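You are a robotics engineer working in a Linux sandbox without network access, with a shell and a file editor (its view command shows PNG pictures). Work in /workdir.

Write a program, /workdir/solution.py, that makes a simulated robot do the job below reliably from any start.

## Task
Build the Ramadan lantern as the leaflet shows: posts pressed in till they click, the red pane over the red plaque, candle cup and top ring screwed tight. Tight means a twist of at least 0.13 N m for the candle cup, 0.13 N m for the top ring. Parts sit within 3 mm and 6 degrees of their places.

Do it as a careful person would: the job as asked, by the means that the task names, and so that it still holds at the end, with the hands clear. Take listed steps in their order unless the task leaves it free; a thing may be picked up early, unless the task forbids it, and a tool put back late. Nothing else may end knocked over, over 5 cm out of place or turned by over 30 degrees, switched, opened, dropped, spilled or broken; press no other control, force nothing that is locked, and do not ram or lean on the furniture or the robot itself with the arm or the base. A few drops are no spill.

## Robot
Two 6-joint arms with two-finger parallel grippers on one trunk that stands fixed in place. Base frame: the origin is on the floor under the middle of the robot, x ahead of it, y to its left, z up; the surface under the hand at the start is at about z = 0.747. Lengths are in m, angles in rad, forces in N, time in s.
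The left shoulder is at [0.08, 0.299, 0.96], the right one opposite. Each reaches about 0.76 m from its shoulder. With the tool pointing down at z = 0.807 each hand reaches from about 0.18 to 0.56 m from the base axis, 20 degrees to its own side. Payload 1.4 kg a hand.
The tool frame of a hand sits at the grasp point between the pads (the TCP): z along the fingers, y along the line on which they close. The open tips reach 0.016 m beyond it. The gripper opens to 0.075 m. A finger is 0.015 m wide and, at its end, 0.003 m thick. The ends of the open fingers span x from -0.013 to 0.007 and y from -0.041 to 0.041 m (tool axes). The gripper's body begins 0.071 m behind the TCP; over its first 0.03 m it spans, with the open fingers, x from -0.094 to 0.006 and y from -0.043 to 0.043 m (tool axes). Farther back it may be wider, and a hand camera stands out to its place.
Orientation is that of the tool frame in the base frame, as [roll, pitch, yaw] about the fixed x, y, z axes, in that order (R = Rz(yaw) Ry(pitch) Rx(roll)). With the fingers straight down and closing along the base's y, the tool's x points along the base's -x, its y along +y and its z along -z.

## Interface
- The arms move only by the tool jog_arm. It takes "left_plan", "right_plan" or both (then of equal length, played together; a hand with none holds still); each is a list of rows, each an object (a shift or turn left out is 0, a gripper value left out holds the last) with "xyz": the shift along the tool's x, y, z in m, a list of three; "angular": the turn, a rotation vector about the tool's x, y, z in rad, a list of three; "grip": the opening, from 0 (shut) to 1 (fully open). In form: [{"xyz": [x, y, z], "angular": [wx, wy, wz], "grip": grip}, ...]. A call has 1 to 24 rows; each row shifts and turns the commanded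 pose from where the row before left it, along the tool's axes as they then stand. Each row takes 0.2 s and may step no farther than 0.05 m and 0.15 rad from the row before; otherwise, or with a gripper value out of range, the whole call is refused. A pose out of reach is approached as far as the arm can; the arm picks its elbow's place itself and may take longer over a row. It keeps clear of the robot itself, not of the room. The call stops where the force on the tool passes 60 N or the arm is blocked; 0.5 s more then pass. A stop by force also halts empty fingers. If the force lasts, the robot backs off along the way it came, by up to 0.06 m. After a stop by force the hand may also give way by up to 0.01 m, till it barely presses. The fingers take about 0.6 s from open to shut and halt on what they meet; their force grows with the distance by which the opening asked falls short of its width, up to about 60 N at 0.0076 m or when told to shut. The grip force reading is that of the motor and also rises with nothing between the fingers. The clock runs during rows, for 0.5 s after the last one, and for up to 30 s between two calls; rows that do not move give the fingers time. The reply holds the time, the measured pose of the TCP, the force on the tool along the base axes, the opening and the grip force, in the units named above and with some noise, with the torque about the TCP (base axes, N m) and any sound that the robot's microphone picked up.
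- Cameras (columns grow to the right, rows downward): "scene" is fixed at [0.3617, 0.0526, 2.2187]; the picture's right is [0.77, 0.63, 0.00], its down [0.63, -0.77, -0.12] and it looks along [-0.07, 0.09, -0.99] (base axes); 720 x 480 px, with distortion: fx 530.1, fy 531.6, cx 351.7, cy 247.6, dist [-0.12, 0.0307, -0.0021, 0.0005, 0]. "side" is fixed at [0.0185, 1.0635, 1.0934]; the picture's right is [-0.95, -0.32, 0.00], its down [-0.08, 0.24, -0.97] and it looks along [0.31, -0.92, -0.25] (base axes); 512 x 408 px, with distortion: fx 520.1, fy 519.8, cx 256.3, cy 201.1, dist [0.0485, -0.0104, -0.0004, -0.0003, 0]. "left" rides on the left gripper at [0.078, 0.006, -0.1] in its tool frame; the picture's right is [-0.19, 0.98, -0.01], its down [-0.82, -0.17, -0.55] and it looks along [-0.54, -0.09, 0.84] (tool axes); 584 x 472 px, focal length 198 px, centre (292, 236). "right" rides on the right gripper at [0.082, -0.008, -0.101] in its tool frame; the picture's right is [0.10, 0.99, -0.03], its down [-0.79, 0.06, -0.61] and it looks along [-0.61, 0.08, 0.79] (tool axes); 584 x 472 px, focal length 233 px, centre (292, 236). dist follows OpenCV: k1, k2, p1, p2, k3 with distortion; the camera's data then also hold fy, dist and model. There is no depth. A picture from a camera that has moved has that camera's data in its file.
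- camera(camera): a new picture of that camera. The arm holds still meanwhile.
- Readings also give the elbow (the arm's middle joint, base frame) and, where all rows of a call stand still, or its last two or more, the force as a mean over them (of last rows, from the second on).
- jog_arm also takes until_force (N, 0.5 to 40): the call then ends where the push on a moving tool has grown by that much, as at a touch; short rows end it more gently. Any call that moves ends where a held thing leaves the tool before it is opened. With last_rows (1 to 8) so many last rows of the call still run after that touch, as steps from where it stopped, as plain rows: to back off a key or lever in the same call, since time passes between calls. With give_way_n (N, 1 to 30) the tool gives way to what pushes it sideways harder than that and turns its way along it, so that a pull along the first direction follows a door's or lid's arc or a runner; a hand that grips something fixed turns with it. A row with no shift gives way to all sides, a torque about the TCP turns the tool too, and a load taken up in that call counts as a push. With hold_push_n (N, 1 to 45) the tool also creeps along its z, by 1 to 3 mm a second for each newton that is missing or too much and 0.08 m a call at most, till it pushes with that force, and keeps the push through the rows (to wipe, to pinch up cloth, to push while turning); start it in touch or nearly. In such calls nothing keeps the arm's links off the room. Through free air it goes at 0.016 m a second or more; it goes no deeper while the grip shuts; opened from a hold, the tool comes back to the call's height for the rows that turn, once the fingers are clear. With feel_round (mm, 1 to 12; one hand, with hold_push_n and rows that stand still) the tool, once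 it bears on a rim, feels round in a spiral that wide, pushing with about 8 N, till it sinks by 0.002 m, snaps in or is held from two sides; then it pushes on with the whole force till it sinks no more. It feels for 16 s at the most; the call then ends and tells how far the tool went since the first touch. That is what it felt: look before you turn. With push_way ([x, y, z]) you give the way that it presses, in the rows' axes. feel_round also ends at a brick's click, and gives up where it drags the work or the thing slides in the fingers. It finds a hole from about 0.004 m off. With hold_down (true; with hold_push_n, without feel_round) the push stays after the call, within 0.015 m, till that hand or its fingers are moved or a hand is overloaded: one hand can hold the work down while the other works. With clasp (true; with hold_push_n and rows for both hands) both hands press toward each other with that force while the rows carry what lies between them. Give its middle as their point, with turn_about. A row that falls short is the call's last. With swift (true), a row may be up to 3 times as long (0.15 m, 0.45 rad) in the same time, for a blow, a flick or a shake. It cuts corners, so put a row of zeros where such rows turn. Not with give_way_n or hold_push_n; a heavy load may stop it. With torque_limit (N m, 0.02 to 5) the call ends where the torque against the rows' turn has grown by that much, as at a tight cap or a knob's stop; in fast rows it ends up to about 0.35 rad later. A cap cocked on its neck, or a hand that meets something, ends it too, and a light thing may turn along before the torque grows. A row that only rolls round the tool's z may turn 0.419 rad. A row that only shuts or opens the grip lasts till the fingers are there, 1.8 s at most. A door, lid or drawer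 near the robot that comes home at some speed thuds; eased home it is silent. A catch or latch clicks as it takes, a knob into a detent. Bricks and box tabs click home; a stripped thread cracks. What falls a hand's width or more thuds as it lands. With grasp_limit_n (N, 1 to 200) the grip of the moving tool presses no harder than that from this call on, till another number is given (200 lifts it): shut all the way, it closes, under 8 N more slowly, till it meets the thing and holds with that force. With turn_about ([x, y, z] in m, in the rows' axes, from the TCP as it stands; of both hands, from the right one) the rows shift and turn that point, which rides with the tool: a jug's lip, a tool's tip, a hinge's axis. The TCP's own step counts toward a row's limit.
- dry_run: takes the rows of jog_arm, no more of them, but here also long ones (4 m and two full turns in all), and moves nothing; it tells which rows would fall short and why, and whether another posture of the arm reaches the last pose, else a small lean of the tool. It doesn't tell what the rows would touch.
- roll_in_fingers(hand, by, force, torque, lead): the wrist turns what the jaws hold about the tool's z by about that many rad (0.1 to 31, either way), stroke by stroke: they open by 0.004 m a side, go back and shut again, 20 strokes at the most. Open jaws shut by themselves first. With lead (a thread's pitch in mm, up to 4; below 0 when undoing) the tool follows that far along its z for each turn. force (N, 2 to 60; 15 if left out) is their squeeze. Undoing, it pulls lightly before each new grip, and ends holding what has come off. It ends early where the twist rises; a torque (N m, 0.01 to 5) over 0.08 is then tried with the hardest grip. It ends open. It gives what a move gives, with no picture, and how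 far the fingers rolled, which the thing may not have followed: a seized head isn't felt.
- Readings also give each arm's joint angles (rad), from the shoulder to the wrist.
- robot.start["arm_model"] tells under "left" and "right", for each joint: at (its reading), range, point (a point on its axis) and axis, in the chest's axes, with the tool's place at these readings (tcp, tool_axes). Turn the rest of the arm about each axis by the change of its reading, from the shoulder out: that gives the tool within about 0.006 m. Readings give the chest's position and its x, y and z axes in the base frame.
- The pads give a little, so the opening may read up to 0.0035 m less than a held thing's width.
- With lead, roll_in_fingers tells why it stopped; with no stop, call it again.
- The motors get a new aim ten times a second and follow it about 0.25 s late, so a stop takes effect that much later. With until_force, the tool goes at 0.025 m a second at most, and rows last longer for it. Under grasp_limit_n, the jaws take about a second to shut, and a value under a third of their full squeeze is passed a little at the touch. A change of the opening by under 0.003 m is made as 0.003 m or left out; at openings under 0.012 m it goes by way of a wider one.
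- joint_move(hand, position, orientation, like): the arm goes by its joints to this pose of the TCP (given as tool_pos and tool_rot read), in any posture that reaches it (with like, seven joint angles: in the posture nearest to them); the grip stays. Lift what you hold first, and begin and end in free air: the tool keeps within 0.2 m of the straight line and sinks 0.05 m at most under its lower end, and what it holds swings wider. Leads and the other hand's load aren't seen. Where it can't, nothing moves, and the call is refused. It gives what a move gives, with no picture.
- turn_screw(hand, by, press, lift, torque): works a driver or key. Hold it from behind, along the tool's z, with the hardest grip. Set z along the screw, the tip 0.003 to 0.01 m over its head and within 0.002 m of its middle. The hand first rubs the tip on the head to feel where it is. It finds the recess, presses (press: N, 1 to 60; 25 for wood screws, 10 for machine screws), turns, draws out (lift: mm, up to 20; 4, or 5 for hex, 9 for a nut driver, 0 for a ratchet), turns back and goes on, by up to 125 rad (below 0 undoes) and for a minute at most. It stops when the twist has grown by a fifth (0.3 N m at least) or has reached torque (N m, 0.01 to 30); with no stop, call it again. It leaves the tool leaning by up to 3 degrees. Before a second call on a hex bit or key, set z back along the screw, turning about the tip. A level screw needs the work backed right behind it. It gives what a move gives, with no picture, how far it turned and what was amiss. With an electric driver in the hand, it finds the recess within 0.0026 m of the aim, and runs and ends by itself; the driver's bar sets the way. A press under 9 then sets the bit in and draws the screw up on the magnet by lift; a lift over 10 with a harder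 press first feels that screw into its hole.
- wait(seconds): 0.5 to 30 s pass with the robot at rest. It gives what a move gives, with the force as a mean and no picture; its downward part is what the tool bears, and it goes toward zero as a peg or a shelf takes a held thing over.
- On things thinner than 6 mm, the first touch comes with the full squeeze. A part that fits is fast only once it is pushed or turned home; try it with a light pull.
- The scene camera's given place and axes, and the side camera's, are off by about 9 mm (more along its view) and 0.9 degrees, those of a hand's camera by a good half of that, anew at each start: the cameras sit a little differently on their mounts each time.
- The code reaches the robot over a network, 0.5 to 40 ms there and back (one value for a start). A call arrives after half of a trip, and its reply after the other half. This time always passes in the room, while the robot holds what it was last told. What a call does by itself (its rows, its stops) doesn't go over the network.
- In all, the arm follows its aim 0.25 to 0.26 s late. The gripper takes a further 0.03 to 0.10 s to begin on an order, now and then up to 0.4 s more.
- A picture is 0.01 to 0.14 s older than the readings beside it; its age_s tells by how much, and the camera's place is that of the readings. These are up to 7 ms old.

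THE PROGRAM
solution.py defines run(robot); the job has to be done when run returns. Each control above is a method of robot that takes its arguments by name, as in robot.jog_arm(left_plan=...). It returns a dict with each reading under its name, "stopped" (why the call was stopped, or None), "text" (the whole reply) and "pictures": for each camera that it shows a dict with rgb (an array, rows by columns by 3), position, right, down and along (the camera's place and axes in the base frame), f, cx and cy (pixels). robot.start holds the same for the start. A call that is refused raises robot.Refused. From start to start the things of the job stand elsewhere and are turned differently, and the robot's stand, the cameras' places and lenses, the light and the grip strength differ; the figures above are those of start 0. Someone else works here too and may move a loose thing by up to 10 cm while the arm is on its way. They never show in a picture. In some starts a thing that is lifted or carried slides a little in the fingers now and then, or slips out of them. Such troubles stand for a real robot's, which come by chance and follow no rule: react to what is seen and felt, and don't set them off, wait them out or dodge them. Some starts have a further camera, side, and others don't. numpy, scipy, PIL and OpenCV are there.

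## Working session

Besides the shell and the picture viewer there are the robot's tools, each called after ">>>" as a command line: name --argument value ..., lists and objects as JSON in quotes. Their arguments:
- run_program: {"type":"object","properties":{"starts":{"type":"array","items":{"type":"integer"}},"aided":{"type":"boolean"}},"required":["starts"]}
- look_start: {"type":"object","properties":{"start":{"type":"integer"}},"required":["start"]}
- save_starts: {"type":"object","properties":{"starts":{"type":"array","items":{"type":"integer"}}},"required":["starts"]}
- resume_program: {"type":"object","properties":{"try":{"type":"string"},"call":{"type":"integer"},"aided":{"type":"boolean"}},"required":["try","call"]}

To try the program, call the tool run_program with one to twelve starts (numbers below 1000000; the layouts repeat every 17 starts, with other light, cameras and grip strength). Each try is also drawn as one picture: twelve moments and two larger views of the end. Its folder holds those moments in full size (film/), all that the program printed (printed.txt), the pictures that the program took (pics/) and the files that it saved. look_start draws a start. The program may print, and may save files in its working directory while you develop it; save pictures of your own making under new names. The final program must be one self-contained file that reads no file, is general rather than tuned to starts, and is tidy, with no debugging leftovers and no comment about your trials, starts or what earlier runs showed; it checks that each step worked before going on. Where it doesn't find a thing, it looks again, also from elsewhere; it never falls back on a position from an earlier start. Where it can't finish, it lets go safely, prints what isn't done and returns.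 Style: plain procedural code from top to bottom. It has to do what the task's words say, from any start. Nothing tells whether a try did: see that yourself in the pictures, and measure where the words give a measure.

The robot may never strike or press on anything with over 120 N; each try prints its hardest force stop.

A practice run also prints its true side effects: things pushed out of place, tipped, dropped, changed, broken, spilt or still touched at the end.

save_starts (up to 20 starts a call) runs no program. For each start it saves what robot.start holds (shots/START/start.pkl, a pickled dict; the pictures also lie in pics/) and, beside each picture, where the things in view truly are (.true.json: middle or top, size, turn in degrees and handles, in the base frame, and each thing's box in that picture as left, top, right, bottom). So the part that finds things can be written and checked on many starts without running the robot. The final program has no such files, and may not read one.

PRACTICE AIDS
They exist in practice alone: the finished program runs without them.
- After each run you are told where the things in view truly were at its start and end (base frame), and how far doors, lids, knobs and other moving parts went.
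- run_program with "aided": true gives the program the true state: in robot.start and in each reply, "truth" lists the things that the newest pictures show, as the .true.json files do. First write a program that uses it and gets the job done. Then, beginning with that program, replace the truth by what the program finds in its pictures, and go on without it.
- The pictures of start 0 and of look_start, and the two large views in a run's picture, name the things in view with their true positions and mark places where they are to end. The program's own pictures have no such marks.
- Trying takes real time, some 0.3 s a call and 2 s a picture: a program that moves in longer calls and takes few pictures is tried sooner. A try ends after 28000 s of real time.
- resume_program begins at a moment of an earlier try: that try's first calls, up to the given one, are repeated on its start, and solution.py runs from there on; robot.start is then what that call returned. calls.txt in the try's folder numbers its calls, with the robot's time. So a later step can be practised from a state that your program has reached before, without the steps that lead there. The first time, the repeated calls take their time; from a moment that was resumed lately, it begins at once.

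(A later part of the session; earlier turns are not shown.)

View /workdir/start0/pics/000_scene.png

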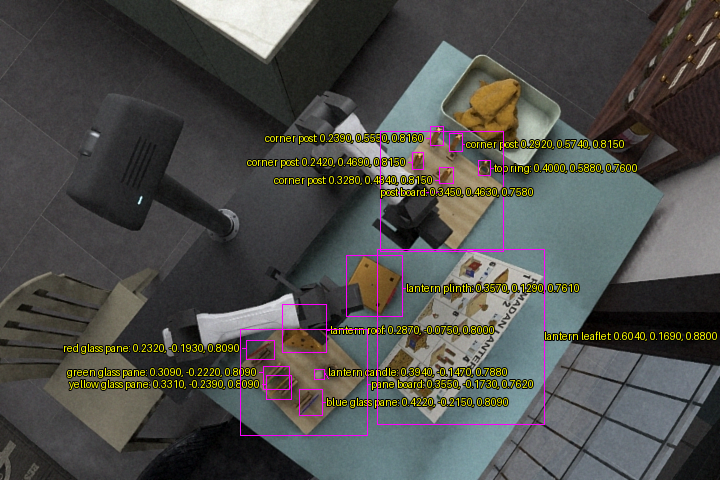

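View /workdir/start0/pics/000_side.png

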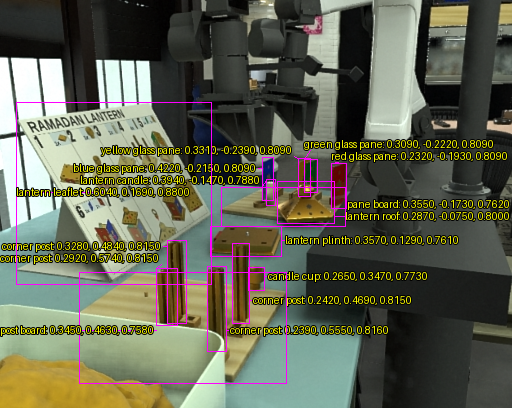

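```bash
cd /workdir && cat dev/base.py dev/x6.py dev/x7.py; cat tools/det.py; tail -60 runs/013_start0/printed.txt
```

```text
import pickle
import numpy as np
import cv2
from scipy.spatial.transform import Rotation as Rot

UP = np.array([0.0, 0.0, 1.0])
FOOT = {'left': np.array([0.06, 0.3, 0.96]), 'right': np.array([0.06, -0.3, 0.96])}
WRIST = np.array([-0.044, 0.0, -0.1663])
TOOL_AXES = np.array([[0.0, 0.0, 1.0], [0.0, 1.0, 0.0], [-1.0, 0.0, 0.0]])
UPPER, FORE, FORE_BEND = 0.264, np.hypot(0.245, 0.06), np.arctan2(0.06, 0.245)
Q_LOW = np.array([-2.58, -1.536, 0.035, -1.536, -1.536, -2.059])
Q_HIGH = np.array([2.58, 2.059, 3.054, 1.536, 1.536, 2.059])

def rx(a):
    c, s = np.cos(a), np.sin(a)
    return np.array([[1, 0, 0], [0, c, -s], [0, s, c]])
def ry(a):
    c, s = np.cos(a), np.sin(a)
    return np.array([[c, 0, s], [0, 1, 0], [-s, 0, c]])
def rz(a):
    c, s = np.cos(a), np.sin(a)
    return np.array([[c, -s, 0], [s, c, 0], [0, 0, 1]])
def pose(R=np.eye(3), p=(0, 0, 0)):
    T = np.eye(4); T[:3, :3] = R; T[:3, 3] = p
    return T
def shift(x, y, z):
    return pose(p=(x, y, z))
def inv(T):
    return pose(T[:3, :3].T, -T[:3, :3].T @ T[:3, 3])
def apply(T, P):
    return np.asarray(P) @ T[:3, :3].T + T[:3, 3]
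def rotvec(R):
    return Rot.from_matrix(R).as_rotvec()
def rotmat(v):
    return cv2.Rodrigues(np.asarray(v, float))[0]
def wrap(a, period=2 * np.pi):
    return (a + period / 2) % period - period / 2

def fk(hand, q):
    R = rz(q[0]); p = FOOT[hand] + R @ [0.02, 0, 0]
    R = R @ ry(q[1]); p = p + R @ [0, 0, UPPER]
    R = R @ ry(q[2] - np.pi / 2); p = p + R @ [0.245, 0, 0.06]
    R = R @ ry(q[3]); p = p + R @ [0.074, 0, 0]
    R = R @ rz(q[4]) @ rx(q[5]) @ TOOL_AXES
    return pose(R, p - R @ WRIST)

def ik(hand, T, margin=0.03):
    w = apply(T, WRIST) - FOOT[hand]
    az = np.arctan2(w[1], w[0])
    M = rz(-az) @ T[:3, :3] @ TOOL_AXES.T
    pitch, yaw, roll = np.arctan2(-M[2, 0], M[0, 0]), np.arcsin(np.clip(M[1, 0], -1, 1)), np.arctan2(-M[1, 2], M[1, 1])
    r, h = np.hypot(w[0], w[1]) - 0.02 - 0.074 * np.cos(pitch), w[2] + 0.074 * np.sin(pitch)
    c = (r * r + h * h - UPPER ** 2 - FORE ** 2) / (2 * UPPER * FORE)
    if abs(c) > 1: return None
    bend = np.arccos(c)
    q1 = np.arctan2(r, h) - np.arctan2(FORE * np.sin(bend), UPPER + FORE * c)
    q2 = bend + FORE_BEND
    q = np.array([az, q1, q2, pitch - q1 - q2 + np.pi / 2, yaw, roll])
    return q if np.all(q > Q_LOW + margin) and np.all(q < Q_HIGH - margin) else None

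def down(heading, tilt=0.0, roll=0.0):
    """fingers down, leaning forward by tilt toward heading, then rolled"""
    return rz(heading) @ ry(np.pi / 2 - tilt) @ rx(roll) @ TOOL_AXES

S = {'robot': None, 'last': None, 'aim': {}, 'log': []}
def read_pose(hand, r=None):
    r = r or S['last']
    return pose(Rot.from_euler('xyz', r[hand + '_tool_rot']).as_matrix(), r[hand + '_tool_pos'])
def read_q(hand, r=None):
    j = (r or S['last'])[hand + '_joint angles']; s = -1 if hand == 'left' else 1
    return np.array([s * j[0], j[1], j[3], j[4], j[5] - np.pi / 2, s * j[6]])
def begin(robot):
    S['robot'] = robot; S['last'] = robot.start
    if 'left_tool_pos' not in robot.start: S['last'] = robot.wait(seconds=0.5)
    for h in FOOT: S['aim'][h] = read_pose(h)
def rows_to(A, poses):
    rows = []
    for B in poses:
        D = inv(A) @ B
        rows.append({'xyz': D[:3, 3].tolist(), 'angular': rotvec(D[:3, :3]).tolist()}); A = B
    return rows
def line(A, B, step=0.04, turn=0.12):
    v = rotvec(A[:3, :3].T @ B[:3, :3]); d = B[:3, 3] - A[:3, 3]
    n = int(max(1, np.ceil(np.linalg.norm(d) / step), np.ceil(np.linalg.norm(v) / turn)))
    return [pose(A[:3, :3] @ rotmat(v * k / n), A[:3, 3] + d * k / n) for k in range(1, n + 1)]
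def jog(hand, rows, **kw):
    S['last'] = S['robot'].jog_arm(**{hand + '_plan': rows}, **kw)
    return S['last']
def follow(hand, poses, still=0, **kw):
    rows = rows_to(S['aim'][hand], poses) + [{'xyz': [0, 0, 0]}] * still
    for i in range(0, len(rows), 24):
        r = jog(hand, rows[i:i + 24], **kw)
        if r['stopped'] or 'out of reach' in r['text']:
            print('STOP', hand, r['stopped'], [v for k, v in r.items() if 'out of reach' in k]); S['aim'][hand] = read_pose(hand); return r
    S['aim'][hand] = poses[-1]
    return r
def move(hand, T, step=0.04, turn=0.12, still=0, **kw):
    return follow(hand, line(S['aim'][hand], T, step, turn), still, **kw)
def swing(hand, T, still=0):
    A = S['aim'][hand]; qa = ik(hand, A, -0.1); qb = ik(hand, T)
    if qb is None: print('unreachable', T[:3, 3]); return None
    if qa is None: qa = read_q(hand)
    for n in range(1, 200):
        ps = [fk(hand, qa + (qb - qa) * k / n) for k in range(1, n + 1)]
        rows = rows_to(A, ps)
        if all(np.linalg.norm(r['xyz']) < 0.045 and np.linalg.norm(r['angular']) < 0.14 for r in rows): break
    return follow(hand, ps, still)
def grip(hand, w, **kw):
    return jog(hand, [{'grip': float(np.clip(w / 0.075, 0, 1))}], **kw)
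def snap(cam, tag=''):
    r = S['robot'].camera(camera=cam); p = r['pictures'][cam]
    S['log'].append({'cam': cam, 'tag': tag, 'pic': p, 'truth': r.get('truth'), 'read': {k: v for k, v in S['last'].items() if k not in ('pictures', 'truth', 'text')}})
    return p
def cam_pose(p):
    u, _, vt = np.linalg.svd(np.column_stack([p['right'], p['down'], p['along']]))
    return pose(u @ vt, p['position'])
def dump():
    pickle.dump(S['log'], open('log.pkl', 'wb'))
def things(r=None):
    out = {}
    for t in (r or S['robot'].start)['truth']:
        out.setdefault(t['name'].replace('lantern ', '').replace(' glass pane', '').replace('corner ', '').replace('candle cup', 'cup').replace('top ', ''), []).append(t)
    return out
def heading(hand, p):
    return np.arctan2(p[1] - FOOT[hand][1], p[0] - FOOT[hand][0])
def brief(hand, tag=''):
    r = S['last']
    extra = {k: v for k, v in r.items() if not k.startswith(('left_', 'right_', 'chest')) and 'allow a turn' not in k and k not in ('text', 'pictures', 'truth', 'time', 'arm_model') and v is not None}
    print(tag, 't', r['time'], 'p', r[hand + '_tool_pos'], 'F', r.get(hand + '_mean force', r[hand + '_force']), 'M', r[hand + '_wrist_torque'], 'w', r[hand + '_width'], 'g', r[hand + '_grasp_force'], extra or '')
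def run(robot):
    th = setup0(robot)
    go('left', pose(down(0), [0.3, 0.3, 0.98]))
    h = 'right'; ro = np.array(th['roof'][0]['centre']); G = pose(down(0.49), [ro[0], ro[1], 0.828])
    go(h, pose(down(-0.6), [0.3, -0.45, 0.98]))
    h = 'left'
    for p in ([0.27, 0.14, 0.92], [0.27, 0.14, 0.83], [0.28, 0.05, 0.83], [0.28, 0.01, 0.835], [0.28, 0.04, 0.81], [0.27, 0.14, 0.83], [0.27, 0.14, 0.95]):
        go(h, cam_at(h, down(-0.55, 0.75), p), 2); snap(h, 'roofside')
    go(h, pose(down(0), [0.3, 0.3, 0.98]))
    p = th['ring'][0]; G = pose(down(np.radians(19 + 90)), [*p['centre'][:2], 0.772])
    grip(h, 0.05)
    for hd in (-0.8, 0.3, 1.2, 1.9): go(h, pose(down(hd), [0.37, 0.55, 0.92]), 2); snap(h, 'ring')
    go(h, pose(down(np.radians(19 - 90)), [0.39, 0.58, 0.92]), 2)
    G = pose(down(np.radians(19 - 90)), [0.402, 0.582, 0.777]); lin(h, shift(0, 0, 0.07) @ G, still=2); snap(h, 'ring'); lin(h, shift(0, 0, 0.03) @ G, still=2); snap(h, 'ring'); brief(h)
    lin(h, G, 0.005, still=2); snap(h, 'ring'); brief(h); grip(h, 0); brief(h); snap(h, 'ring'); lin(h, shift(0, 0, 0.15) @ G); go(h, pose(down(0), [0.3, 0.3, 0.98]))
    go('right', pose(down(0.3), [0.3, -0.2, 0.98])); go('right', cam_at('right', down(-0.9), [0.33, -0.03, 1.04]), 2)
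    go(h, pose(down(-0.9, 1.2), [0.37, 0.22, 1.0]))
    for hd, tilt, roll, p in [(-1.3, 1.5, 0, [0.35, -0.04, 0.96]), (-1.3, 1.5, -1.5, [0.35, -0.045, 0.94]), (-1.3, 1.5, -0.8, [0.35, -0.045, 0.94]), (-1.3, 1.5, 0, [0.35, -0.05, 0.93]), (-1.3, 1.5, -1.57, [0.37, -0.04, 0.88]), (-1.3, 1.5, 0, [0.37, -0.04, 0.89])]:
        if go(h, pose(down(hd, tilt, roll), p) @ shift(0, 0, -0.015), 3): snap('right', 'show'); snap('left', 'showL')
    dump()
def run(robot):
    th = setup0(robot)
    go('left', pose(down(0), [0.3, 0.3, 0.98]))
    go('right', pose(down(0.3), [0.3, -0.25, 0.98]))
    go('right', cam_at('right', down(1.2, 0.5), [0.33, -0.17, 1.08]), 2)
    h = 'left'
    for w in (0.075, 0.0):
        grip(h, w)
        for hd, tilt, roll, p in [(0, 0, 0, [0.33, 0.14, 0.93]), (0, 0, 0, [0.33, 0.14, 0.88]), (1.3, 0, 0, [0.33, 0.14, 0.9]), (-1.57, 0, 0, [0.33, 0.14, 0.9]), (-0.8, 0, 0, [0.33, 0.14, 0.9]), (0, 0.8, 0, [0.42, 0.12, 0.95]), (-1.2, 1.5, 0, [0.36, 0.04, 0.98])]:
            if go(h, pose(down(hd, tilt, roll), p), 3): snap('right', 'hand'); snap('side', 'side'); brief(h)
    rec = []
    def note(tag):
        rec.append((tag, S['aim'][h].copy(), {k: v for k, v in S['last'].items() if k not in ('pictures', 'truth')}))
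    for hd, tilt in [(-0.2, 0), (-0.2, 0.4), (-0.9, 0.4)]:
        G = pose(down(hd, tilt), [0.41, 0.27, 0.747 + 0.018])
        go(h, shift(0, 0, 0.15) @ G); lin(h, shift(0, 0, 0.01) @ G, still=3); note('free')
        for dz in (0.004, 0, -0.003, -0.006, -0.009, -0.012):
            lin(h, shift(0, 0, dz) @ G, 0.002, still=3); note('press'); brief(h)
        lin(h, shift(0, 0, 0.15) @ G, still=3); note('free')
    for i in range(12):
        lin(h, shift(*(np.array([0, 0, 0.15]) + np.random.RandomState(i).normal(0, 0.0007, 3))) @ G, still=2); note('small')
    go(h, pose(down(0), [0.3, 0.3, 0.98]))
    for tgt in ([0.1, 0.1, 0.9], [0.33, -0.2, 0.98]):
        r = robot.dry_run(left_plan=rows_to(S['aim'][h], line(S['aim'][h], pose(down(-0.8), tgt), 0.025)[:24])); print({k: v for k, v in r.items() if k != 'pictures'})
    pickle.dump(rec, open('rec.pkl', 'wb'))
    dump()
exec(open('/workdir/tools/env.py').read())
VERB[0]=int(os.environ.get('V',1))
for s in map(int,sys.argv[1:]):
    views,th,P=load_stage(s);t=[time.time()]
    miss=find_parts(['roof','post 1','post 2','post 3','post 4','cup','ring'],views,bench());t.append(time.time())
    miss+=find_parts([*PANE_COLOURS,'candle'],views,bench());t.append(time.time())
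    miss=find_parts(miss,views,bench())
    names=[n for n in THINGS if n.split()[0] in th and n!='leaflet'];A=np.array([middle(THINGS[n]) for n in names]);W=np.eye(4)
    for it in range(4):
        TT=[min(th[n.split()[0]],key=lambda t:norm(apply(W,a)-t['centre'])) for n,a in zip(names,A)];B=np.array([t['centre'] for t in TT])
        w=norm(apply(W,A)-B)<[0.05,0.02,0.01,0.006][it];a,b=A[w].mean(0),B[w].mean(0)
        R=Rotation.align_vectors(np.r_[B[w]-b,[UP*9]],np.r_[A[w]-a,[UP*9]])[0].as_matrix();W=pose(R,b-R@a)
    out=[]
    for n,a,tt in zip(names,A,TT):
        k=THINGS[n]['kind'];dy=np.degrees(wrap(bearing((W@THINGS[n]['T'])[:3,0])-np.radians(tt['yaw']),2*np.pi/SYMMETRY[k])) if SYMMETRY[k] else 0
        e=(apply(W,a)-tt['centre'])*1000
        out.append(f"{n[:2]} {THINGS[n]['score']*100:.0f}"+(f"[{e[0]:.0f} {e[1]:.0f} {e[2]:.0f} y{dy:.0f}]" if np.abs(e).max()>2 or abs(dy)>3 else ''))
    print(s,np.diff(t).round(),f"s {WORLD['mm']*1000/(th['plinth'][0]['size'][0]/0.132):.3f}",miss,' '.join(out),flush=True)
    pickle.dump((ARM,WORLD,THINGS,W),open(f'view/cal/d{s}.pkl','wb'))
grid([draw(v,[t],size=300) for n,t in THINGS.items() if n not in('post 2','post 3','post 4','blue') for v in best_views(t,views,3)[::2]],6,'view/a.png')
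 t 8.2 p [0.328, 0.1343, 0.9302] F [-2.96, 0.97, -0.82] M [0.01, 0.03, 0.01] w 0.075 g 0.1 
 t 9.9 p [0.328, 0.1333, 0.8805] F [-0.94, 0.59, 0.7] M [0.04, 0.03, 0.02] w 0.075 g 0.1 
 t 13.1 p [0.3284, 0.1345, 0.9018] F [0.35, -0.32, -0.76] M [-0.02, -0.01, 0.02] w 0.075 g 0.0 
 t 18.6 p [0.3273, 0.1313, 0.8992] F [-0.4, 0.52, -0.02] M [-0.02, 0.01, 0.02] w 0.075 g 0.1 
 t 21.1 p [0.3276, 0.1323, 0.8989] F [-1.8, 1.35, -0.29] M [0.01, -0.01, 0.0] w 0.075 g 0.0 
 t 24.1 p [0.4178, 0.1139, 0.9558] F [1.32, -0.78, 0.28] M [0.02, 0.02, -0.01] w 0.075 g 0.0 
 t 27.8 p [0.3499, 0.0403, 0.9909] F [1.17, -1.3, 0.47] M [-0.01, 0.04, 0.01] w 0.075 g 0.1 
 t 33.2 p [0.3285, 0.1326, 0.9303] F [-1.23, 1.1, -0.15] M [-0.05, -0.01, -0.03] w 0.0 g 46.9 
 t 34.8 p [0.3281, 0.1334, 0.8804] F [-0.04, 0.36, 1.1] M [0.0, -0.02, -0.03] w 0.0 g 46.1 
 t 38.1 p [0.3289, 0.134, 0.9018] F [1.63, -1.06, -0.1] M [0.0, -0.03, 0.02] w 0.0 g 46.5 
 t 43.5 p [0.3268, 0.1317, 0.8985] F [-1.02, 0.95, -0.12] M [-0.02, -0.03, 0.0] w 0.0 g 45.4 
 t 46.0 p [0.3271, 0.1325, 0.8989] F [-2.15, 0.89, -0.45] M [0.0, -0.03, 0.02] w 0.0 g 46.2 
 t 49.0 p [0.418, 0.114, 0.9569] F [-0.22, 0.44, -0.2] M [0.0, -0.01, 0.0] w 0.0 g 45.7 
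 t 52.7 p [0.3495, 0.0406, 0.9917] F [1.1, -1.02, 0.56] M [0.01, 0.02, 0.02] w 0.0 g 45.9 
 t 60.8 p [0.4096, 0.2671, 0.7687] F [0.14, 0.48, 1.47] M [0.0, 0.03, -0.03] w 0.0 g 46.0 
 t 62.4 p [0.4096, 0.2673, 0.764] F [-0.22, 0.03, 1.61] M [0.03, 0.01, 0.0] w 0.0 g 46.3 
 t 63.9 p [0.4095, 0.2674, 0.7623] F [-0.21, 0.07, 4.43] M [-0.04, 0.05, 0.0] w 0.0 g 46.3 
 t 65.5 p [0.4093, 0.2674, 0.7615] F [-0.24, -0.23, 9.72] M [0.03, 0.1, 0.03] w 0.0 g 45.7 
 t 67.0 p [0.4092, 0.2675, 0.7606] F [-1.32, -0.22, 16.03] M [0.05, 0.0, -0.04] w 0.0 g 45.7 
 t 68.5 p [0.409, 0.2669, 0.7601] F [-0.79, 0.14, 20.42] M [0.02, -0.01, -0.01] w 0.0 g 45.6 
 t 77.3 p [0.4105, 0.268, 0.7733] F [-0.84, -0.19, 1.39] M [0.0, 0.04, 0.02] w 0.0 g 46.1 
 t 78.8 p [0.4104, 0.2679, 0.7692] F [-1.34, -0.21, 1.62] M [0.0, -0.01, 0.01] w 0.0 g 45.7 
 t 80.3 p [0.4102, 0.2684, 0.7679] F [-2.51, 0.11, 10.48] M [0.02, 0.17, -0.02] w 0.0 g 45.8 
 t 81.9 p [0.4096, 0.2687, 0.767] F [-6.05, 0.01, 20.23] M [0.11, 0.14, 0.08] w 0.0 g 46.1 
 t 83.4 p [0.4095, 0.2686, 0.766] F [-7.78, 0.65, 29.49] M [0.1, 0.24, 0.04] w 0.0 g 46.0 
 t 85.0 p [0.4078, 0.2684, 0.7628] F [-8.65, 1.06, 31.66] M [0.05, 0.22, -0.03] w 0.0 g 46.0 
 t 94.1 p [0.4102, 0.2679, 0.7727] F [-0.67, 0.26, 1.03] M [0.0, -0.01, -0.02] w 0.0 g 46.0 
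 t 95.7 p [0.4104, 0.2672, 0.7687] F [-0.05, 0.12, 1.69] M [0.0, 0.06, 0.0] w 0.0 g 45.6 
 t 97.2 p [0.41, 0.2681, 0.7672] F [-4.03, 0.53, 10.24] M [0.01, 0.04, -0.01] w 0.0 g 45.9 
 t 98.8 p [0.4096, 0.2678, 0.7665] F [-4.82, 1.04, 18.4] M [0.09, 0.11, -0.02] w 0.0 g 45.3 
 t 100.3 p [0.4095, 0.2673, 0.7658] F [-4.82, 2.26, 25.82] M [0.12, 0.21, -0.05] w 0.0 g 46.3 
 t 101.8 p [0.4083, 0.2674, 0.7634] F [-5.56, 2.7, 30.77] M [0.16, 0.29, -0.09] w 0.0 g 45.8 
{'stopped': None, 'text': 'every row is in reach', 'every row is in reach': '', 'truth': [{'name': 'lantern plinth', 'centre': [0.357, 0.129, 0.761], 'size': [0.124, 0.126, 0.028], 'yaw': 100.0, 'tilt': 0, 'foot_top_z': [0.747, 0.775]}, {'name': 'lantern candle', 'centre': [0.394, -0.147, 0.788], 'size': [0.021, 0.021, 0.058], 'yaw': -9.0, 'tilt': 0, 'foot_top_z': [0.758, 0.817]}, {'name': 'red glass pane', 'centre': [0.232, -0.193, 0.809], 'size': [0.07, 0.003, 0.102], 'yaw': -107.0, 'tilt': 0, 'foot_top_z': [0.758, 0.86]}, {'name': 'blue glass pane', 'centre': [0.422, -0.215, 0.809], 'size': [0.07, 0.003, 0.102], 'yaw': 86.0, 'tilt': 0, 'foot_top_z': [0.758, 0.86]}, {'name': 'yellow glass pane', 'centre': [0.331, -0.239, 0.809], 'size': [0.07, 0.003, 0.102], 'yaw': 83.0, 'tilt': 0, 'foot_top_z': [0.758, 0.86]}, {'name': 'green glass pane', 'centre': [0.309, -0.222, 0.809], 'size': [0.07, 0.003, 0.102], 'yaw': -100.0, 'tilt': 0, 'foot_top_z': [0.758, 0.86]}, {'name': 'lantern roof', 'centre': [0.287, -0.075, 0.8], 'size': [0.113, 0.113, 0.083], 'yaw': 28.0, 'tilt': 0, 'foot_top_z': [0.758, 0.841]}, {'name': 'candle cup', 'centre': [0.265, 0.347, 0.773], 'size': [0.03, 0.03, 0.03], 'yaw': -63.0, 'tilt': 0, 'foot_top_z': [0.758, 0.788]}, {'name': 'corner post', 'centre': [0.239, 0.555, 0.816], 'size': [0.015, 0.015,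 0.114], 'yaw': -89.0, 'tilt': 0, 'foot_top_z': [0.759, 0.873]}, {'name': 'corner post', 'centre': [0.242, 0.469, 0.815], 'size': [0.015, 0.015, 0.114], 'yaw': -99.0, 'tilt': 0, 'foot_top_z': [0.758, 0.872]}, {'name': 'corner post', 'centre': [0.292, 0.574, 0.815], 'size': [0.015, 0.015, 0.114], 'yaw': 98.0, 'tilt': 0, 'foot_top_z': [0.758, 0.872]}, {'name': 'corner post', 'centre': [0.328, 0.484, 0.815], 'size': [0.015, 0.015, 0.114], 'yaw': 78.0, 'tilt': 0, 'foot_top_z': [0.758, 0.872]}, {'name': 'top ring', 'centre': [0.4, 0.588, 0.76], 'size': [0.034, 0.021, 0.044], 'yaw': 19.0, 'tilt': 82, 'foot_top_z': [0.746, 0.774]}, {'name': 'post board', 'centre': [0.345, 0.463, 0.758], 'size': [0.236, 0.264, 0.023], 'yaw': -89.0, 'tilt': 0, 'foot_top_z': [0.747, 0.77]}, {'name': 'pane board', 'centre': [0.355, -0.173, 0.762], 'size': [0.236, 0.264, 0.03], 'yaw': -97.0, 'tilt': 0, 'foot_top_z': [0.747, 0.777]}, {'name': 'lantern leaflet', 'centre': [0.604, 0.169, 0.88], 'size': [0.42, 0.193, 0.265], 'yaw': -89.0, 'tilt': 0, 'foot_top_z': [0.747, 1.012]}]}
{'stopped': None, 'text': 'left hand would fall short: row 10, 11, 12, 13, 14, 15, 16, 17, 18, 19, 20 (row 10: the arm would meet the other arm; short by 0.02 m and 0.035 rad; no clear posture reaches the last pose from here)', 'left hand would fall short': 'row 10, 11, 12, 13, 14, 15, 16, 17, 18, 19, 20 (row 10: the arm would meet the other arm; short by 0.02 m and 0.035 rad; no clear posture reaches the last pose from here)', 'truth': [{'name': 'lantern plinth', 'centre': [0.357, 0.129, 0.761], 'size': [0.124, 0.126, 0.028], 'yaw': 100.0, 'tilt': 0, 'foot_top_z': [0.747, 0.775]}, {'name': 'lantern candle', 'centre': [0.394, -0.147, 0.788], 'size': [0.021, 0.021, 0.058], 'yaw': -9.0, 'tilt': 0, 'foot_top_z': [0.758, 0.817]},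 {'name': 'red glass pane', 'centre': [0.232, -0.193, 0.809], 'size': [0.07, 0.003, 0.102], 'yaw': -107.0, 'tilt': 0, 'foot_top_z': [0.758, 0.86]}, {'name': 'blue glass pane', 'centre': [0.422, -0.215, 0.809], 'size': [0.07, 0.003, 0.102], 'yaw': 86.0, 'tilt': 0, 'foot_top_z': [0.758, 0.86]}, {'name': 'yellow glass pane', 'centre': [0.331, -0.239, 0.809], 'size': [0.07, 0.003, 0.102], 'yaw': 83.0, 'tilt': 0, 'foot_top_z': [0.758, 0.86]}, {'name': 'green glass pane', 'centre': [0.309, -0.222, 0.809], 'size': [0.07, 0.003, 0.102], 'yaw': -100.0, 'tilt': 0, 'foot_top_z': [0.758, 0.86]}, {'name': 'lantern roof', 'centre': [0.287, -0.075, 0.8], 'size': [0.113, 0.113, 0.083], 'yaw': 28.0, 'tilt': 0, 'foot_top_z': [0.758, 0.841]}, {'name': 'candle cup', 'centre': [0.265, 0.347, 0.773], 'size': [0.03, 0.03, 0.03], 'yaw': -63.0, 'tilt': 0, 'foot_top_z': [0.758, 0.788]}, {'name': 'corner post', 'centre': [0.239, 0.555, 0.816], 'size': [0.015, 0.015, 0.114], 'yaw': -89.0, 'tilt': 0, 'foot_top_z': [0.759, 0.873]}, {'name': 'corner post', 'centre': [0.242, 0.469, 0.815], 'size': [0.015, 0.015, 0.114], 'yaw': -99.0, 'tilt': 0, 'foot_top_z': [0.758, 0.872]}, {'name': 'corner post', 'centre': [0.292, 0.574, 0.815], 'size': [0.015, 0.015, 0.114], 'yaw': 98.0, 'tilt': 0, 'foot_top_z': [0.758, 0.872]}, {'name': 'corner post', 'centre': [0.328, 0.484, 0.815], 'size': [0.015, 0.015, 0.114], 'yaw': 78.0, 'tilt': 0, 'foot_top_z': [0.758, 0.872]}, {'name': 'top ring', 'centre': [0.4, 0.588, 0.76], 'size': [0.034, 0.021, 0.044], 'yaw': 19.0, 'tilt': 82, 'foot_top_z': [0.746, 0.774]}, {'name': 'post board', 'centre': [0.345, 0.463, 0.758], 'size': [0.236, 0.264, 0.023], 'yaw': -89.0, 'tilt': 0, 'foot_top_z': [0.747, 0.77]}, {'name': 'pane board', 'centre': [0.355, -0.173, 0.762], 'size': [0.236,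 0.264, 0.03], 'yaw': -97.0, 'tilt': 0, 'foot_top_z': [0.747, 0.777]}, {'name': 'lantern leaflet', 'centre': [0.604, 0.169, 0.88], 'size': [0.42, 0.193, 0.265], 'yaw': -89.0, 'tilt': 0, 'foot_top_z': [0.747, 1.012]}]}
```

```bash
cd /workdir && python3 -c "
import pickle,glob
s=pickle.load(open('shots/0/start.pkl','rb'))
print({k:(v if k not in('pictures','arm_model','text') else '..') for k,v in s.items()})
print(s['arm_model'])
"; head -50 runs/012_start0/printed.txt; head -30 runs/012_start0/calls.txt; ls runs/012_start0 runs/012_start0/pics
```

```text
{'stopped': None, 'text': '..', 'time': 0.0, 'left_tool_pos': [0.275, 0.2842, 0.9693], 'left_tool_rot': [3.14, 0.002, 3.14], 'left_force': [-0.3, 0.5, -0.2], 'left_wrist_torque': [-0.02, 0.01, 0.0], 'left_width': 0.075, 'left_grasp_force': 0.1, 'left_joint angles': [0.063, -0.049, 0.0, 1.915, 1.274, 1.573, 0.061], 'left_elbow': [0.0669, 0.3001, 1.2242], 'right_tool_pos': [0.2717, -0.0086, 0.97], 'right_tool_rot': [3.14, -0.007, -3.138], 'right_force': [-0.4, -0.6, 0.3], 'right_wrist_torque': [-0.02, -0.06, -0.01], 'right_width': 0.075, 'right_grasp_force': 0.0, 'right_joint angles': [0.848, 0.457, 0.0, 1.302, 1.386, 1.564, 0.845], 'right_elbow': [0.15, -0.1979, 1.1972], 'chest position': [-0.0, 0.0001, 0.9601], 'chest axes': [[1.0, 0.0, 0.0], [0.0, 1.0, 0.0], [0.0, 0.0, 1.0]], 'pictures': '..', 'arm_model': '..'}
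{'left': {'at': [0.06231, -0.04817, 0.0, 1.91445, 1.27374, 1.57307, 0.06109], 'range': [[-2.58309, 3.01942], [-1.53589, 2.05949], [0.0, 0.0], [0.03491, 3.05433], [-1.53589, 1.53589], [0.03491, 3.10669], [-2.05949, 2.05949]], 'point': [[0.06, 0.3, -0.0409], [0.08, 0.2987, 0.0], [0.08, 0.2987, 0.0], [0.0673, 0.2995, 0.2637], [0.3186, 0.2839, 0.2497], [0.3582, 0.2814, 0.1758], [0.3188, 0.284, 0.1404]], 'axis': [[0.0, 0.0, -1.0], [0.0622, 0.9981, 0.0], [0.0, 0.0, 0.0], [0.0622, 0.9981, 0.0], [0.0622, 0.9981, 0.0], [0.9981, -0.0622, 0.0016], [-0.0017, -0.0021, 1.0]], 'slides': [False, False, False, False, False, False, False], 'tcp': [0.275, 0.2843, 0.0094], 'tool_axes': [[-1.0, 0.0011, -0.0017], [0.0011, 1.0, 0.0021], [0.0017, 0.0021, -1.0]]}, 'right': {'at': [0.84823, 0.45728, 0.0, 1.30184, 1.38527, 1.56434, 0.84474], 'range': [[-2.58309, 3.01942], [-1.53589, 2.05949], [0.0, 0.0], [0.03491, 3.05433], [-1.53589, 1.53589], [0.03491, 3.10669], [-2.05949, 2.05949]], 'point': [[0.06, -0.3, -0.0409], [0.0732, -0.285, 0.0], [0.0732, -0.285, 0.0], [0.1503, -0.1976, 0.2369], [0.3169, -0.0086, 0.25], [0.3429, 0.0208, 0.1758], [0.3165, -0.0087, 0.1407]], 'axis': [[0.0, 0.0, 1.0], [-0.7501, 0.6614, 0.0], [0.0, 0.0, 0.0], [-0.7501, 0.6614, 0.0], [-0.7501, 0.6614, 0.0], [-0.6614, -0.7501, 0.0028], [-0.0068, 0.0022, -1.0]], 'slides': [False, False, False, False, False, False, False], 'tcp': [0.2717, -0.0086, 0.01], 'tool_axes': [[-1.0, -0.0034, 0.0067], [-0.0034, 1.0, 0.0023], [-0.0068, 0.0022, -1.0]]}}
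 t 36.7 p [0.4038, 0.5897, 0.8097] F [-0.43, -0.16, 1.65] M [-0.03, -0.01, -0.01] w 0.05 g 0.1 
 t 39.1 p [0.4037, 0.5897, 0.7796] F [0.12, -0.08, 1.4] M [0.02, 0.02, 0.01] w 0.05 g 0.0 
 t 40.6 p [0.4037, 0.5899, 0.7795] F [1.49, 1.06, 2.22] M [-0.03, 0.03, -0.01] w 0.0304 g 59.8 
cannot left [ 0.36599757 -0.02558283  0.88106106]
1 0.9 s jog_arm
2 3.9 s jog_arm
3 6.2 s jog_arm
4 6.2 s camera
5 7.8 s jog_arm
6 7.8 s camera
7 9.4 s jog_arm
8 9.4 s camera
9 10.6 s jog_arm
10 10.6 s camera
11 11.8 s jog_arm
12 11.8 s camera
13 13.4 s jog_arm
14 13.4 s camera
15 15.0 s jog_arm
16 15.0 s camera
17 17.0 s jog_arm
18 17.9 s jog_arm
19 20.2 s jog_arm
20 20.3 s camera
21 22.8 s jog_arm
22 22.9 s camera
23 25.2 s jog_arm
24 25.3 s camera
25 27.2 s jog_arm
26 27.3 s camera
27 32.7 s jog_arm
28 33.4 s jog_arm
29 35.1 s jog_arm
30 35.2 s camera
runs/012_start0:
calls.txt
film
film.png
log.pkl
pics
printed.txt
solution.py

runs/012_start0/pics:
000_left.json
000_left.png
000_right.json
000_right.png
000_scene.json
000_scene.png
000_side.json
000_side.png
005_left.json
005_left.png
007_left.json
007_left.png
009_left.json
009_left.png
011_left.json
011_left.png
014_left.json
014_left.png
016_left.json
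016_left.png
018_left.json
018_left.png
023_left.json
023_left.png
026_left.json
026_left.png
028_left.json
028_left.png
030_left.json
030_left.png
035_left.json
035_left.png
037_left.json
037_left.png
040_left.json
040_left.png
042_left.json
042_left.png
051_right.json
051_right.png
052_left.json
052_left.png
055_right.json
055_right.png
056_left.json
056_left.png
058_right.json
058_right.png
059_left.json
059_left.png
061_right.json
061_right.png
062_left.json
062_left.png
065_right.json
065_right.png
066_left.json
066_left.png
```

```bash
cd /workdir && cat dev/x4.py dev/x5.py; for r in 009 010 011; do echo == $r; cut -c1-260 runs/${r}_start0/printed.txt | head -40; done
```

```text
def run(robot):
    th = setup0(robot)
    go('right', cam_at('right', down(-0.9), [0.33, -0.03, 1.04]), 2)
    h = 'left'
    def show(tag, reach, poses):
        go(h, pose(down(-0.9, 1.2), [0.37, 0.22, 1.0]))
        for hd, tilt, roll, p in poses:
            T = pose(down(hd, tilt, roll), p) @ shift(0, 0, -reach)
            if go(h, T, 3): snap('right', tag); snap('left', tag + 'L')
        go(h, pose(down(-0.9, 1.2), [0.37, 0.22, 1.0])); go(h, pose(down(0), [0.3, 0.3, 1.0]))
    go(h, pose(down(0), [0.3, 0.3, 1.0]))
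    p = th['post'][3]; G = pose(down(np.radians(p['yaw'] - 90)), [*p['centre'][:2], p['foot_top_z'][1] - 0.012])
    grip(h, 0.04); go(h, shift(0, 0, 0.09) @ G); lin(h, shift(0, 0, 0.04) @ G, still=2); lin(h, G, 0.01, 2)
    grip(h, 0.0); lin(h, shift(0, 0, 0.14) @ G); go(h, pose(down(0), [0.32, 0.3, 1.0]))
    P = [0.35, -0.035, 0.99]
    show('post', 0.1, [(-1.3, 1.5, 0, P), (-1.3, 1.5, 0.8, P), (-1.3, 1.5, -1.5, P), (-1.1, 1.6, 0, [0.345, 0.0, 0.99])])
    go(h, shift(0, 0, 0.14) @ G); lin(h, shift(0, 0, 0.02) @ G); lin(h, G, 0.004, 2)
    jog(h, [{'grip': g} for g in np.linspace(0.15, 0.5, 8)]); lin(h, shift(0, 0, 0.09) @ G)
    p = th['cup'][0]; G = pose(down(0.0), [*p['centre'][:2], p['foot_top_z'][1] - 0.002])
    grip(h, 0.06); go(h, shift(0, 0, 0.15) @ G); lin(h, shift(0, 0, 0.04) @ G, still=2); lin(h, G, 0.01, 2)
    grip(h, 0.0); brief(h, 'cup'); held = inv(now(h)) @ shift(*p['centre'][:2], 0.7583); print(held[:3, 3])
    lin(h, shift(0, 0, 0.15) @ G); go(h, pose(down(0), [0.32, 0.3, 1.0]))
    show('cup', 0.028, [(-1.3, 1.5, 0, [0.35, -0.02, 0.98]), (-1.3, 1.5, -1.5, [0.35, -0.02, 0.97]), (-1.0, 1.6, 0, [0.33, -0.015, 0.975]), (-1.3, 1.5, -1.5, [0.35, -0.05, 0.91])])
    go('right', pose(down(0.0), [0.3, -0.3, 0.98]))
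    held[1, 3] = 0
    R = down(-0.5); G = pose(R, PL[:3, 3] - R @ held[:3, 3])
    go(h, shift(0, 0, 0.1) @ G); lin(h, shift(0, 0, 0.014) @ G, still=4); snap(h, 'over'); brief(h, 'over')
    r = jog(h, [{'xyz': [0, 0, 0.001]}] * 12, until_force=4); brief(h, 'touch'); print((now(h) @ held)[:3, 3] - PL[:3, 3])
    r = jog(h, [{'xyz': [0, 0, 0]}] * 3, hold_push_n=5, feel_round=3); brief(h, 'feel'); print((now(h) @ held)[:3, 3] - PL[:3, 3]); tell('cup', 'plinth'); snap(h, 'felt')
    for i in range(5):
        S['last'] = robot.roll_in_fingers(hand=h, by=6.3, force=15, torque=0.07, lead=1.5); brief(h, 'roll'); print((now(h) @ held)[:3, 3] - PL[:3, 3]); tell('cup', 'plinth'); snap(h, 'rolled')
    dump()
def run(robot):
    th = setup0(robot); h = 'left'
    np.set_printoptions(precision=1, suppress=True)
    held = shift(0.0018, 0, 0.0282); C = np.array([0.3587, 0.1262, 0.7677])
    def at(hd, dz): return pose(down(hd), C + [0, 0, dz]) @ inv(held)
    def rep(tag):
        r = S['last']; print(tag, '%.1f' % np.degrees(rotvec((inv(S['aim'][h]) @ read_pose(h))[:3, :3])[2]), r.get(h + '_mean force'), r[h + '_wrist_torque'][2], [(k, v) for k, v in r.items() if not k.startswith(('left', 'right', 'chest', 't', 'pic', 'stopped'))] or '', end='')
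    for s in range(5):
        lin(h, at(1.0, 0), still=3); grip(h, 0.0); lin(h, at(1.0, -0.0025))
        for hd in (0.0, -1.0, -2.0):
            lin(h, at(hd, -0.0025), still=3); rep('s%d %.1f' % (s, hd)); tell('cup', 'plinth')
        lin(h, at(-2.0, 0)); grip(h, 0.045)
    lin(h, at(0, 0), still=3); grip(h, 0.0); lin(h, at(0, 0.03), still=4); brief(h, 'lifted'); tell('cup', 'plinth')
    C = C + [-0.01, -0.07, 0]; lin(h, at(-0.7, 0.03), still=4); brief(h, 'lifted'); lin(h, at(-0.7, 0), 0.005, still=4); grip(h, 0.06); lin(h, at(-0.7, 0.15), still=3); snap(h); tell('cup', 'plinth')
    dump()
== 009
over 86.4 [-0.7   0.84 12.29] [2.23, -0.94, -1.55] [0.0, 0.01, -0.01] 0.0292 []
10 88.0 [-0.25  0.15 10.04] [0.12, -0.02, 0.5] [-0.04, 0.03, -0.04] 0.0292 []
8 89.5 [-0.34  0.35  8.04] [-0.07, 0.29, 0.66] [-0.02, 0.01, -0.03] 0.0292 []
6 91.0 [-0.15  0.42  6.83] [0.11, 0.01, 3.51] [0.07, -0.03, 0.01] 0.0292 []
4 92.6 [-0.26  0.2   6.44] [0.06, 0.29, 6.27] [0.14, 0.0, -0.01] 0.0292 []
3 94.1 [-0.48 -0.05  5.93] [0.51, 0.19, 9.05] [0.13, 0.01, 0.0] 0.0292 []
2 95.7 [-0.73 -0.26  5.62] [-1.51, 1.39, 10.42] [0.13, -0.03, 0.0] 0.0292 []
1 97.2 [-0.75 -0.38  5.62] [-0.77, 1.47, 11.43] [0.16, 0.04, 0.01] 0.0292 []
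0 98.7 [-0.95 -0.74  5.41] [1.84, 1.56, 15.58] [0.19, 0.03, 0.01] 0.0292 []
-1 100.3 [-0.97 -0.92  5.11] [-1.05, 3.67, 17.25] [0.22, 0.02, -0.05] 0.0292 []
-2 101.8 [-1.17 -0.9   4.9 ] [1.56, 2.74, 20.72] [0.26, 0.06, 0.01] 0.0292 []
-3 103.3 [-1.25 -0.77  4.62] [-1.2, 4.37, 22.63] [0.26, 0.01, -0.03] 0.0292 []
-3 104.9 [-1.35 -0.87  4.62] [-0.71, 3.69, 22.38] [0.26, 0.1, -0.01] 0.0292 []
-3 106.4 [-1.38 -1.02  4.61] [-0.87, 3.79, 22.3] [0.32, 0.03, -0.01] 0.0292 []
-2 108.0 [-1.38 -1.22  4.81] [-0.79, 3.63, 20.08] [0.3, 0.04, 0.0] 0.0292 []
-1 109.5 [-1.25 -1.52  5.1 ] [-0.53, 3.72, 17.31] [0.19, 0.09, -0.03] 0.0292 []
0 111.1 [-1.16 -1.43  5.4 ] [2.0, 2.04, 15.35] [0.2, 0.07, 0.01] 0.0292 []
1 112.6 [-1.02 -1.66  5.6 ] [-1.84, 3.06, 12.15] [0.16, 0.11, -0.03] 0.0292 []
2 114.1 [-0.99 -1.5   5.88] [1.16, 0.88, 10.25] [0.11, 0.01, -0.03] 0.0292 []
   TRUE [('cup', [0.354, 0.126, 0.79], -6.0, 1), ('plinth', [0.357, 0.129, 0.761], 100.0, 0)]
s0 0.0 117.1 [-2.4   0.81  5.98] [-0.76, 0.91, 8.94] [0.09, 0.0, -0.01] 0.0292 []
s0 -1.0 120.1 [-0.47  2.46  6.15] [1.73, -1.27, 9.65] [0.0, 0.02, 0.02] 0.0292 []
s0 -2.0 123.0 [3.73 1.   6.01] [0.36, -2.23, 12.58] [0.01, 0.14, 0.01] 0.0292 []
   TRUE [('cup', [0.36, 0.131, 0.79], -178.0, 1), ('plinth', [0.357, 0.129, 0.761], 100.0, 0)]
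regrip 132.7 [-0.11  0.72  1.81] [0.02, -0.05, -0.79] [-0.01, 0.02, 0.0] 0.0 []
s1 0.0 135.7 [ 0.1  -0.04  0.69] [0.42, 0.34, -0.3] [0.01, 0.01, 0.02] 0.0 []
s1 -1.0 138.6 [-0.53 -0.06  0.7 ] [3.07, -1.92, -0.85] [0.0, 0.04, 0.01] 0.0 []
s1 -2.0 141.5 [-0.57  0.61 -0.05] [2.68, -1.85, -1.13] [0.04, 0.02, 0.02] 0.0 []
   TRUE [('cup', [0.26, 0.32, 0.762], 122.0, 90), ('plinth', [0.357, 0.129, 0.761], 100.0, 0)]
regrip 151.3 [0.51 0.41 1.49] [-1.5, 0.2, 0.74] [0.0, 0.02, -0.03] 0.0 []
s2 0.0 154.2 [0.48 0.19 0.18] [-2.58, 1.29, 0.62] [-0.02, 0.01, 0.01] 0.0 []
s2 -1.0 157.2 [-0.57  0.73 -1.15] [0.67, 0.09, -0.53] [-0.01, 0.01, -0.01] 0.0 []
s2 -2.0 160.1 [-0.1   0.26 -0.95] [2.31, -1.91, -0.82] [0.02, 0.01, 0.02] 0.0 []
   TRUE [('cup', [0.26, 0.32, 0.762], 122.0, 90), ('plinth', [0.357, 0.129, 0.761], 100.0, 0)]
regrip 169.8 [0.08 0.05 0.34] [-0.28, -0.34, -0.48] [0.01, 0.02, 0.01] 0.0 []
s3 0.0 172.7 [ 0.62  0.26 -1.31] [0.45, -0.32, 0.14] [0.0, -0.06, 0.02] 0.0 []
s3 -1.0 175.7 [-0.14  0.46 -1.65] [-1.38, 1.35, -0.6] [0.02, 0.0, 0.01] 0.0 []
s3 -2.0 178.6 [ 0.12  0.42 -1.66] [0.62, -0.3, -1.02] [0.02, 0.01, 0.01] 0.0 []
   TRUE [('cup', [0.26, 0.32, 0.762], 122.0, 90), ('plinth', [0.357, 0.129, 0.761], 100.0, 0)]
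regrip 188.2 [-0.34  0.56 -0.96] [1.62, -1.12, -0.19] [0.01, 0.01, 0.03] 0.0 []
== 010
s0 -1.0 [ 0.1 -0.3  1.2] -0.7 [3.27, -2.49, 11.37] 0.0 []   TRUE [('cup', [0.356, 0.129, 0.786], -117.0, 0), ('plinth', [0.356, 0.129, 0.761], 99.0, 0)]
s0 -2.0 [0.2 0.5 1. ] -0.9 [-0.21, -2.2, 14.55] 0.04 []   TRUE [('cup', [0.356, 0.129, 0.786], -174.0, 0), ('plinth', [0.356, 0.129, 0.761], 99.0, 0)]
s1 0.0 [-0.8 -2.5 -2.7] -0.9 [-0.28, 0.25, 4.39] 0.06 []   TRUE [('cup', [0.357, 0.127, 0.786], 130.0, 0), ('plinth', [0.358, 0.127, 0.761], 98.0, 0)]
s1 -1.0 [ 0.1 -1.  -2.9] -0.4 [2.87, -1.57, 5.43] 0.06 []   TRUE [('cup', [0.357, 0.127, 0.786], 72.0, 0), ('plinth', [0.358, 0.127, 0.761], 98.0, 0)]
s1 -2.0 [ 1.6 -0.8 -2.7] -0.1 [3.43, -2.68, 5.67] 0.01 []   TRUE [('cup', [0.357, 0.127, 0.786], 14.0, 1), ('plinth', [0.358, 0.127, 0.762], 98.0, 0)]
s2 0.0 [ 1.5 -3.1 -3.5] -0.6 [-0.99, 0.1, 3.61] 0.03 []   TRUE [('cup', [0.358, 0.126, 0.786], -42.0, 0), ('plinth', [0.359, 0.126, 0.761], 98.0, 0)]
s2 -1.0 [ 1.8 -3.2 -3.8] -0.1 [-0.53, 0.57, 2.72] 0.05 []   TRUE [('cup', [0.358, 0.126, 0.785], -100.0, 0), ('plinth', [0.359, 0.126, 0.761], 97.0, 0)]
s2 -2.0 [ 2.6 -2.1 -2.5] 0.4 [3.87, -3.24, 5.8] 0.04 []   TRUE [('cup', [0.358, 0.126, 0.786], -158.0, 1), ('plinth', [0.359, 0.126, 0.762], 98.0, 1)]
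s3 0.0 [ 2.1 -3.  -3.9] -0.3 [-2.08, 0.05, 3.99] 0.01 []   TRUE [('cup', [0.358, 0.126, 0.785], 146.0, 0), ('plinth', [0.359, 0.126, 0.761], 97.0, 0)]
s3 -1.0 [ 2.4 -3.3 -4. ] 0.1 [3.18, -2.78, 3.25] 0.04 []   TRUE [('cup', [0.358, 0.126, 0.785], 88.0, 0), ('plinth', [0.359, 0.126, 0.761], 97.0, 0)]
s3 -2.0 [ 2.8 -2.9 -3.5] 0.3 [0.28, 0.71, 4.15] 0.04 []   TRUE [('cup', [0.358, 0.126, 0.785], 31.0, 1), ('plinth', [0.359, 0.126, 0.762], 97.0, 1)]
s4 0.0 [ 2.6 -3.2 -4.8] -0.3 [-0.96, 0.33, 1.28] 0.05 []   TRUE [('cup', [0.358, 0.126, 0.785], -25.0, 0), ('plinth', [0.359, 0.126, 0.762], 97.0, 0)]
s4 -1.0 [ 2.6 -3.9 -5.5] 0.3 [-0.73, 0.24, 2.0] 0.02 []   TRUE [('cup', [0.358, 0.126, 0.784], -83.0, 0), ('plinth', [0.359, 0.126, 0.761], 97.0, 0)]
s4 -2.0 [ 2.9 -2.2 -4.6] 0.8 [0.87, -0.67, 4.11] 0.01 []   TRUE [('cup', [0.358, 0.127, 0.785], -141.0, 1), ('plinth', [0.359, 0.127, 0.762], 98.0, 1)]
s5 0.0 [ 2.1 -2.8 -3.6] 0.4 [-1.94, 0.19, 2.13] 0.0 []   TRUE [('cup', [0.359, 0.126, 0.784], 162.0, 1), ('plinth', [0.359, 0.126, 0.762], 97.0, 0)]
s5 -1.0 [ 3.  -2.6 -4. ] 0.5 [3.54, -2.51, 3.09] 0.06 []   TRUE [('cup', [0.359, 0.126, 0.784], 104.0, 0), ('plinth', [0.359, 0.126, 0.761], 96.0, 0)]
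s5 -2.0 [ 3.4 -2.2 -3.3] 0.9 [2.27, -1.77, 4.22] 0.02 []   TRUE [('cup', [0.358, 0.126, 0.784], 46.0, 1), ('plinth', [0.359, 0.127, 0.762], 96.0, 1)]
== 011
s0 0.0 -0.6 [-1.91, 0.68, 1.54] 0.08    TRUE [('cup', [0.358, 0.126, 0.784], -10.0, 0), ('plinth', [0.358, 0.126, 0.761], 95.0, 0)]
s0 -1.0 -0.3 [1.04, -0.72, 4.21] 0.06    TRUE [('cup', [0.358, 0.126, 0.783], -68.0, 0), ('plinth', [0.358, 0.126, 0.761], 95.0, 0)]
s0 -2.0 0.3 [3.35, -3.07, 5.62] -0.04    TRUE [('cup', [0.358, 0.126, 0.783], -126.0, 0), ('plinth', [0.358, 0.126, 0.761], 95.0, 0)]
s1 0.0 -0.4 [-2.77, 0.9, 1.46] 0.05    TRUE [('cup', [0.357, 0.126, 0.783], 177.0, 0), ('plinth', [0.358, 0.126, 0.761], 95.0, 0)]
s1 -1.0 -0.2 [-2.28, 0.47, 1.86] 0.03    TRUE [('cup', [0.357, 0.126, 0.783], 120.0, 0), ('plinth', [0.358, 0.126, 0.761], 94.0, 0)]
s1 -2.0 0.0 [1.23, -3.61, 3.42] 0.05    TRUE [('cup', [0.357, 0.126, 0.783], 62.0, 0), ('plinth', [0.358, 0.126, 0.761], 94.0, 0)]
s2 0.0 -0.2 [-1.68, 0.21, 2.82] 0.02    TRUE [('cup', [0.357, 0.125, 0.783], 6.0, 0), ('plinth', [0.358, 0.125, 0.761], 94.0, 0)]
s2 -1.0 -0.2 [-1.18, -2.17, 4.0] 0.05    TRUE [('cup', [0.356, 0.126, 0.783], -52.0, 0), ('plinth', [0.357, 0.126, 0.761], 93.0, 0)]
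s2 -2.0 -0.2 [2.19, -0.43, 3.45] 0.01    TRUE [('cup', [0.36, 0.13, 0.782], -108.0, 0), ('plinth', [0.36, 0.13, 0.761], 89.0, 0)]
s3 0.0 0.4 [-3.5, 1.8, 2.03] 0.04    TRUE [('cup', [0.36, 0.131, 0.782], -165.0, 0), ('plinth', [0.361, 0.131, 0.761], 88.0, 0)]
s3 -1.0 -1.7 [4.93, -1.62, 5.65] 0.37    TRUE [('cup', [0.362, 0.126, 0.782], 148.0, 0), ('plinth', [0.362, 0.126, 0.761], 72.0, 0)]
s3 -2.0 -0.8 [0.3, -0.6, 3.34] 0.19    TRUE [('cup', [0.357, 0.129, 0.782], 107.0, 0), ('plinth', [0.358, 0.128, 0.761], 31.0, 0)]
s4 0.0 -0.1 [-3.65, 1.9, 1.16] 0.12    TRUE [('cup', [0.358, 0.13, 0.782], 60.0, 0), ('plinth', [0.358, 0.13, 0.761], -16.0, 0)]
s4 -1.0 -1.0 [2.27, -0.71, 2.06] 0.3    TRUE [('cup', [0.358, 0.13, 0.782], 20.0, 0), ('plinth', [0.357, 0.13, 0.761], -55.0, 0)]
s4 -2.0 -0.1 [3.07, -2.03, 1.79] 0.21    TRUE [('cup', [0.359, 0.13, 0.782], -22.0, 0), ('plinth', [0.358, 0.13, 0.761], -98.0, 0)]
lifted t 308.3 p [0.3618, 0.1216, 0.8257] F [0.53, -0.3, -6.21] M [-0.04, -0.04, 0.01] w 0.0287 g 60.3 
   TRUE [('cup', [0.362, 0.127, 0.808], -23.0, 1), ('plinth', [0.361, 0.127, 0.786], -99.0, 1)]
lifted t 310.9 p [0.3474, 0.0469, 0.8275] F [-1.37, 0.8, -4.05] M [-0.02, -0.04, 0.0] w 0.0287 g 60.2 
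   TRUE [('cup', [0.348, 0.056, 0.782], -63.0, 0), ('plinth', [0.348, 0.057, 0.761], -139.0, 0)]
```

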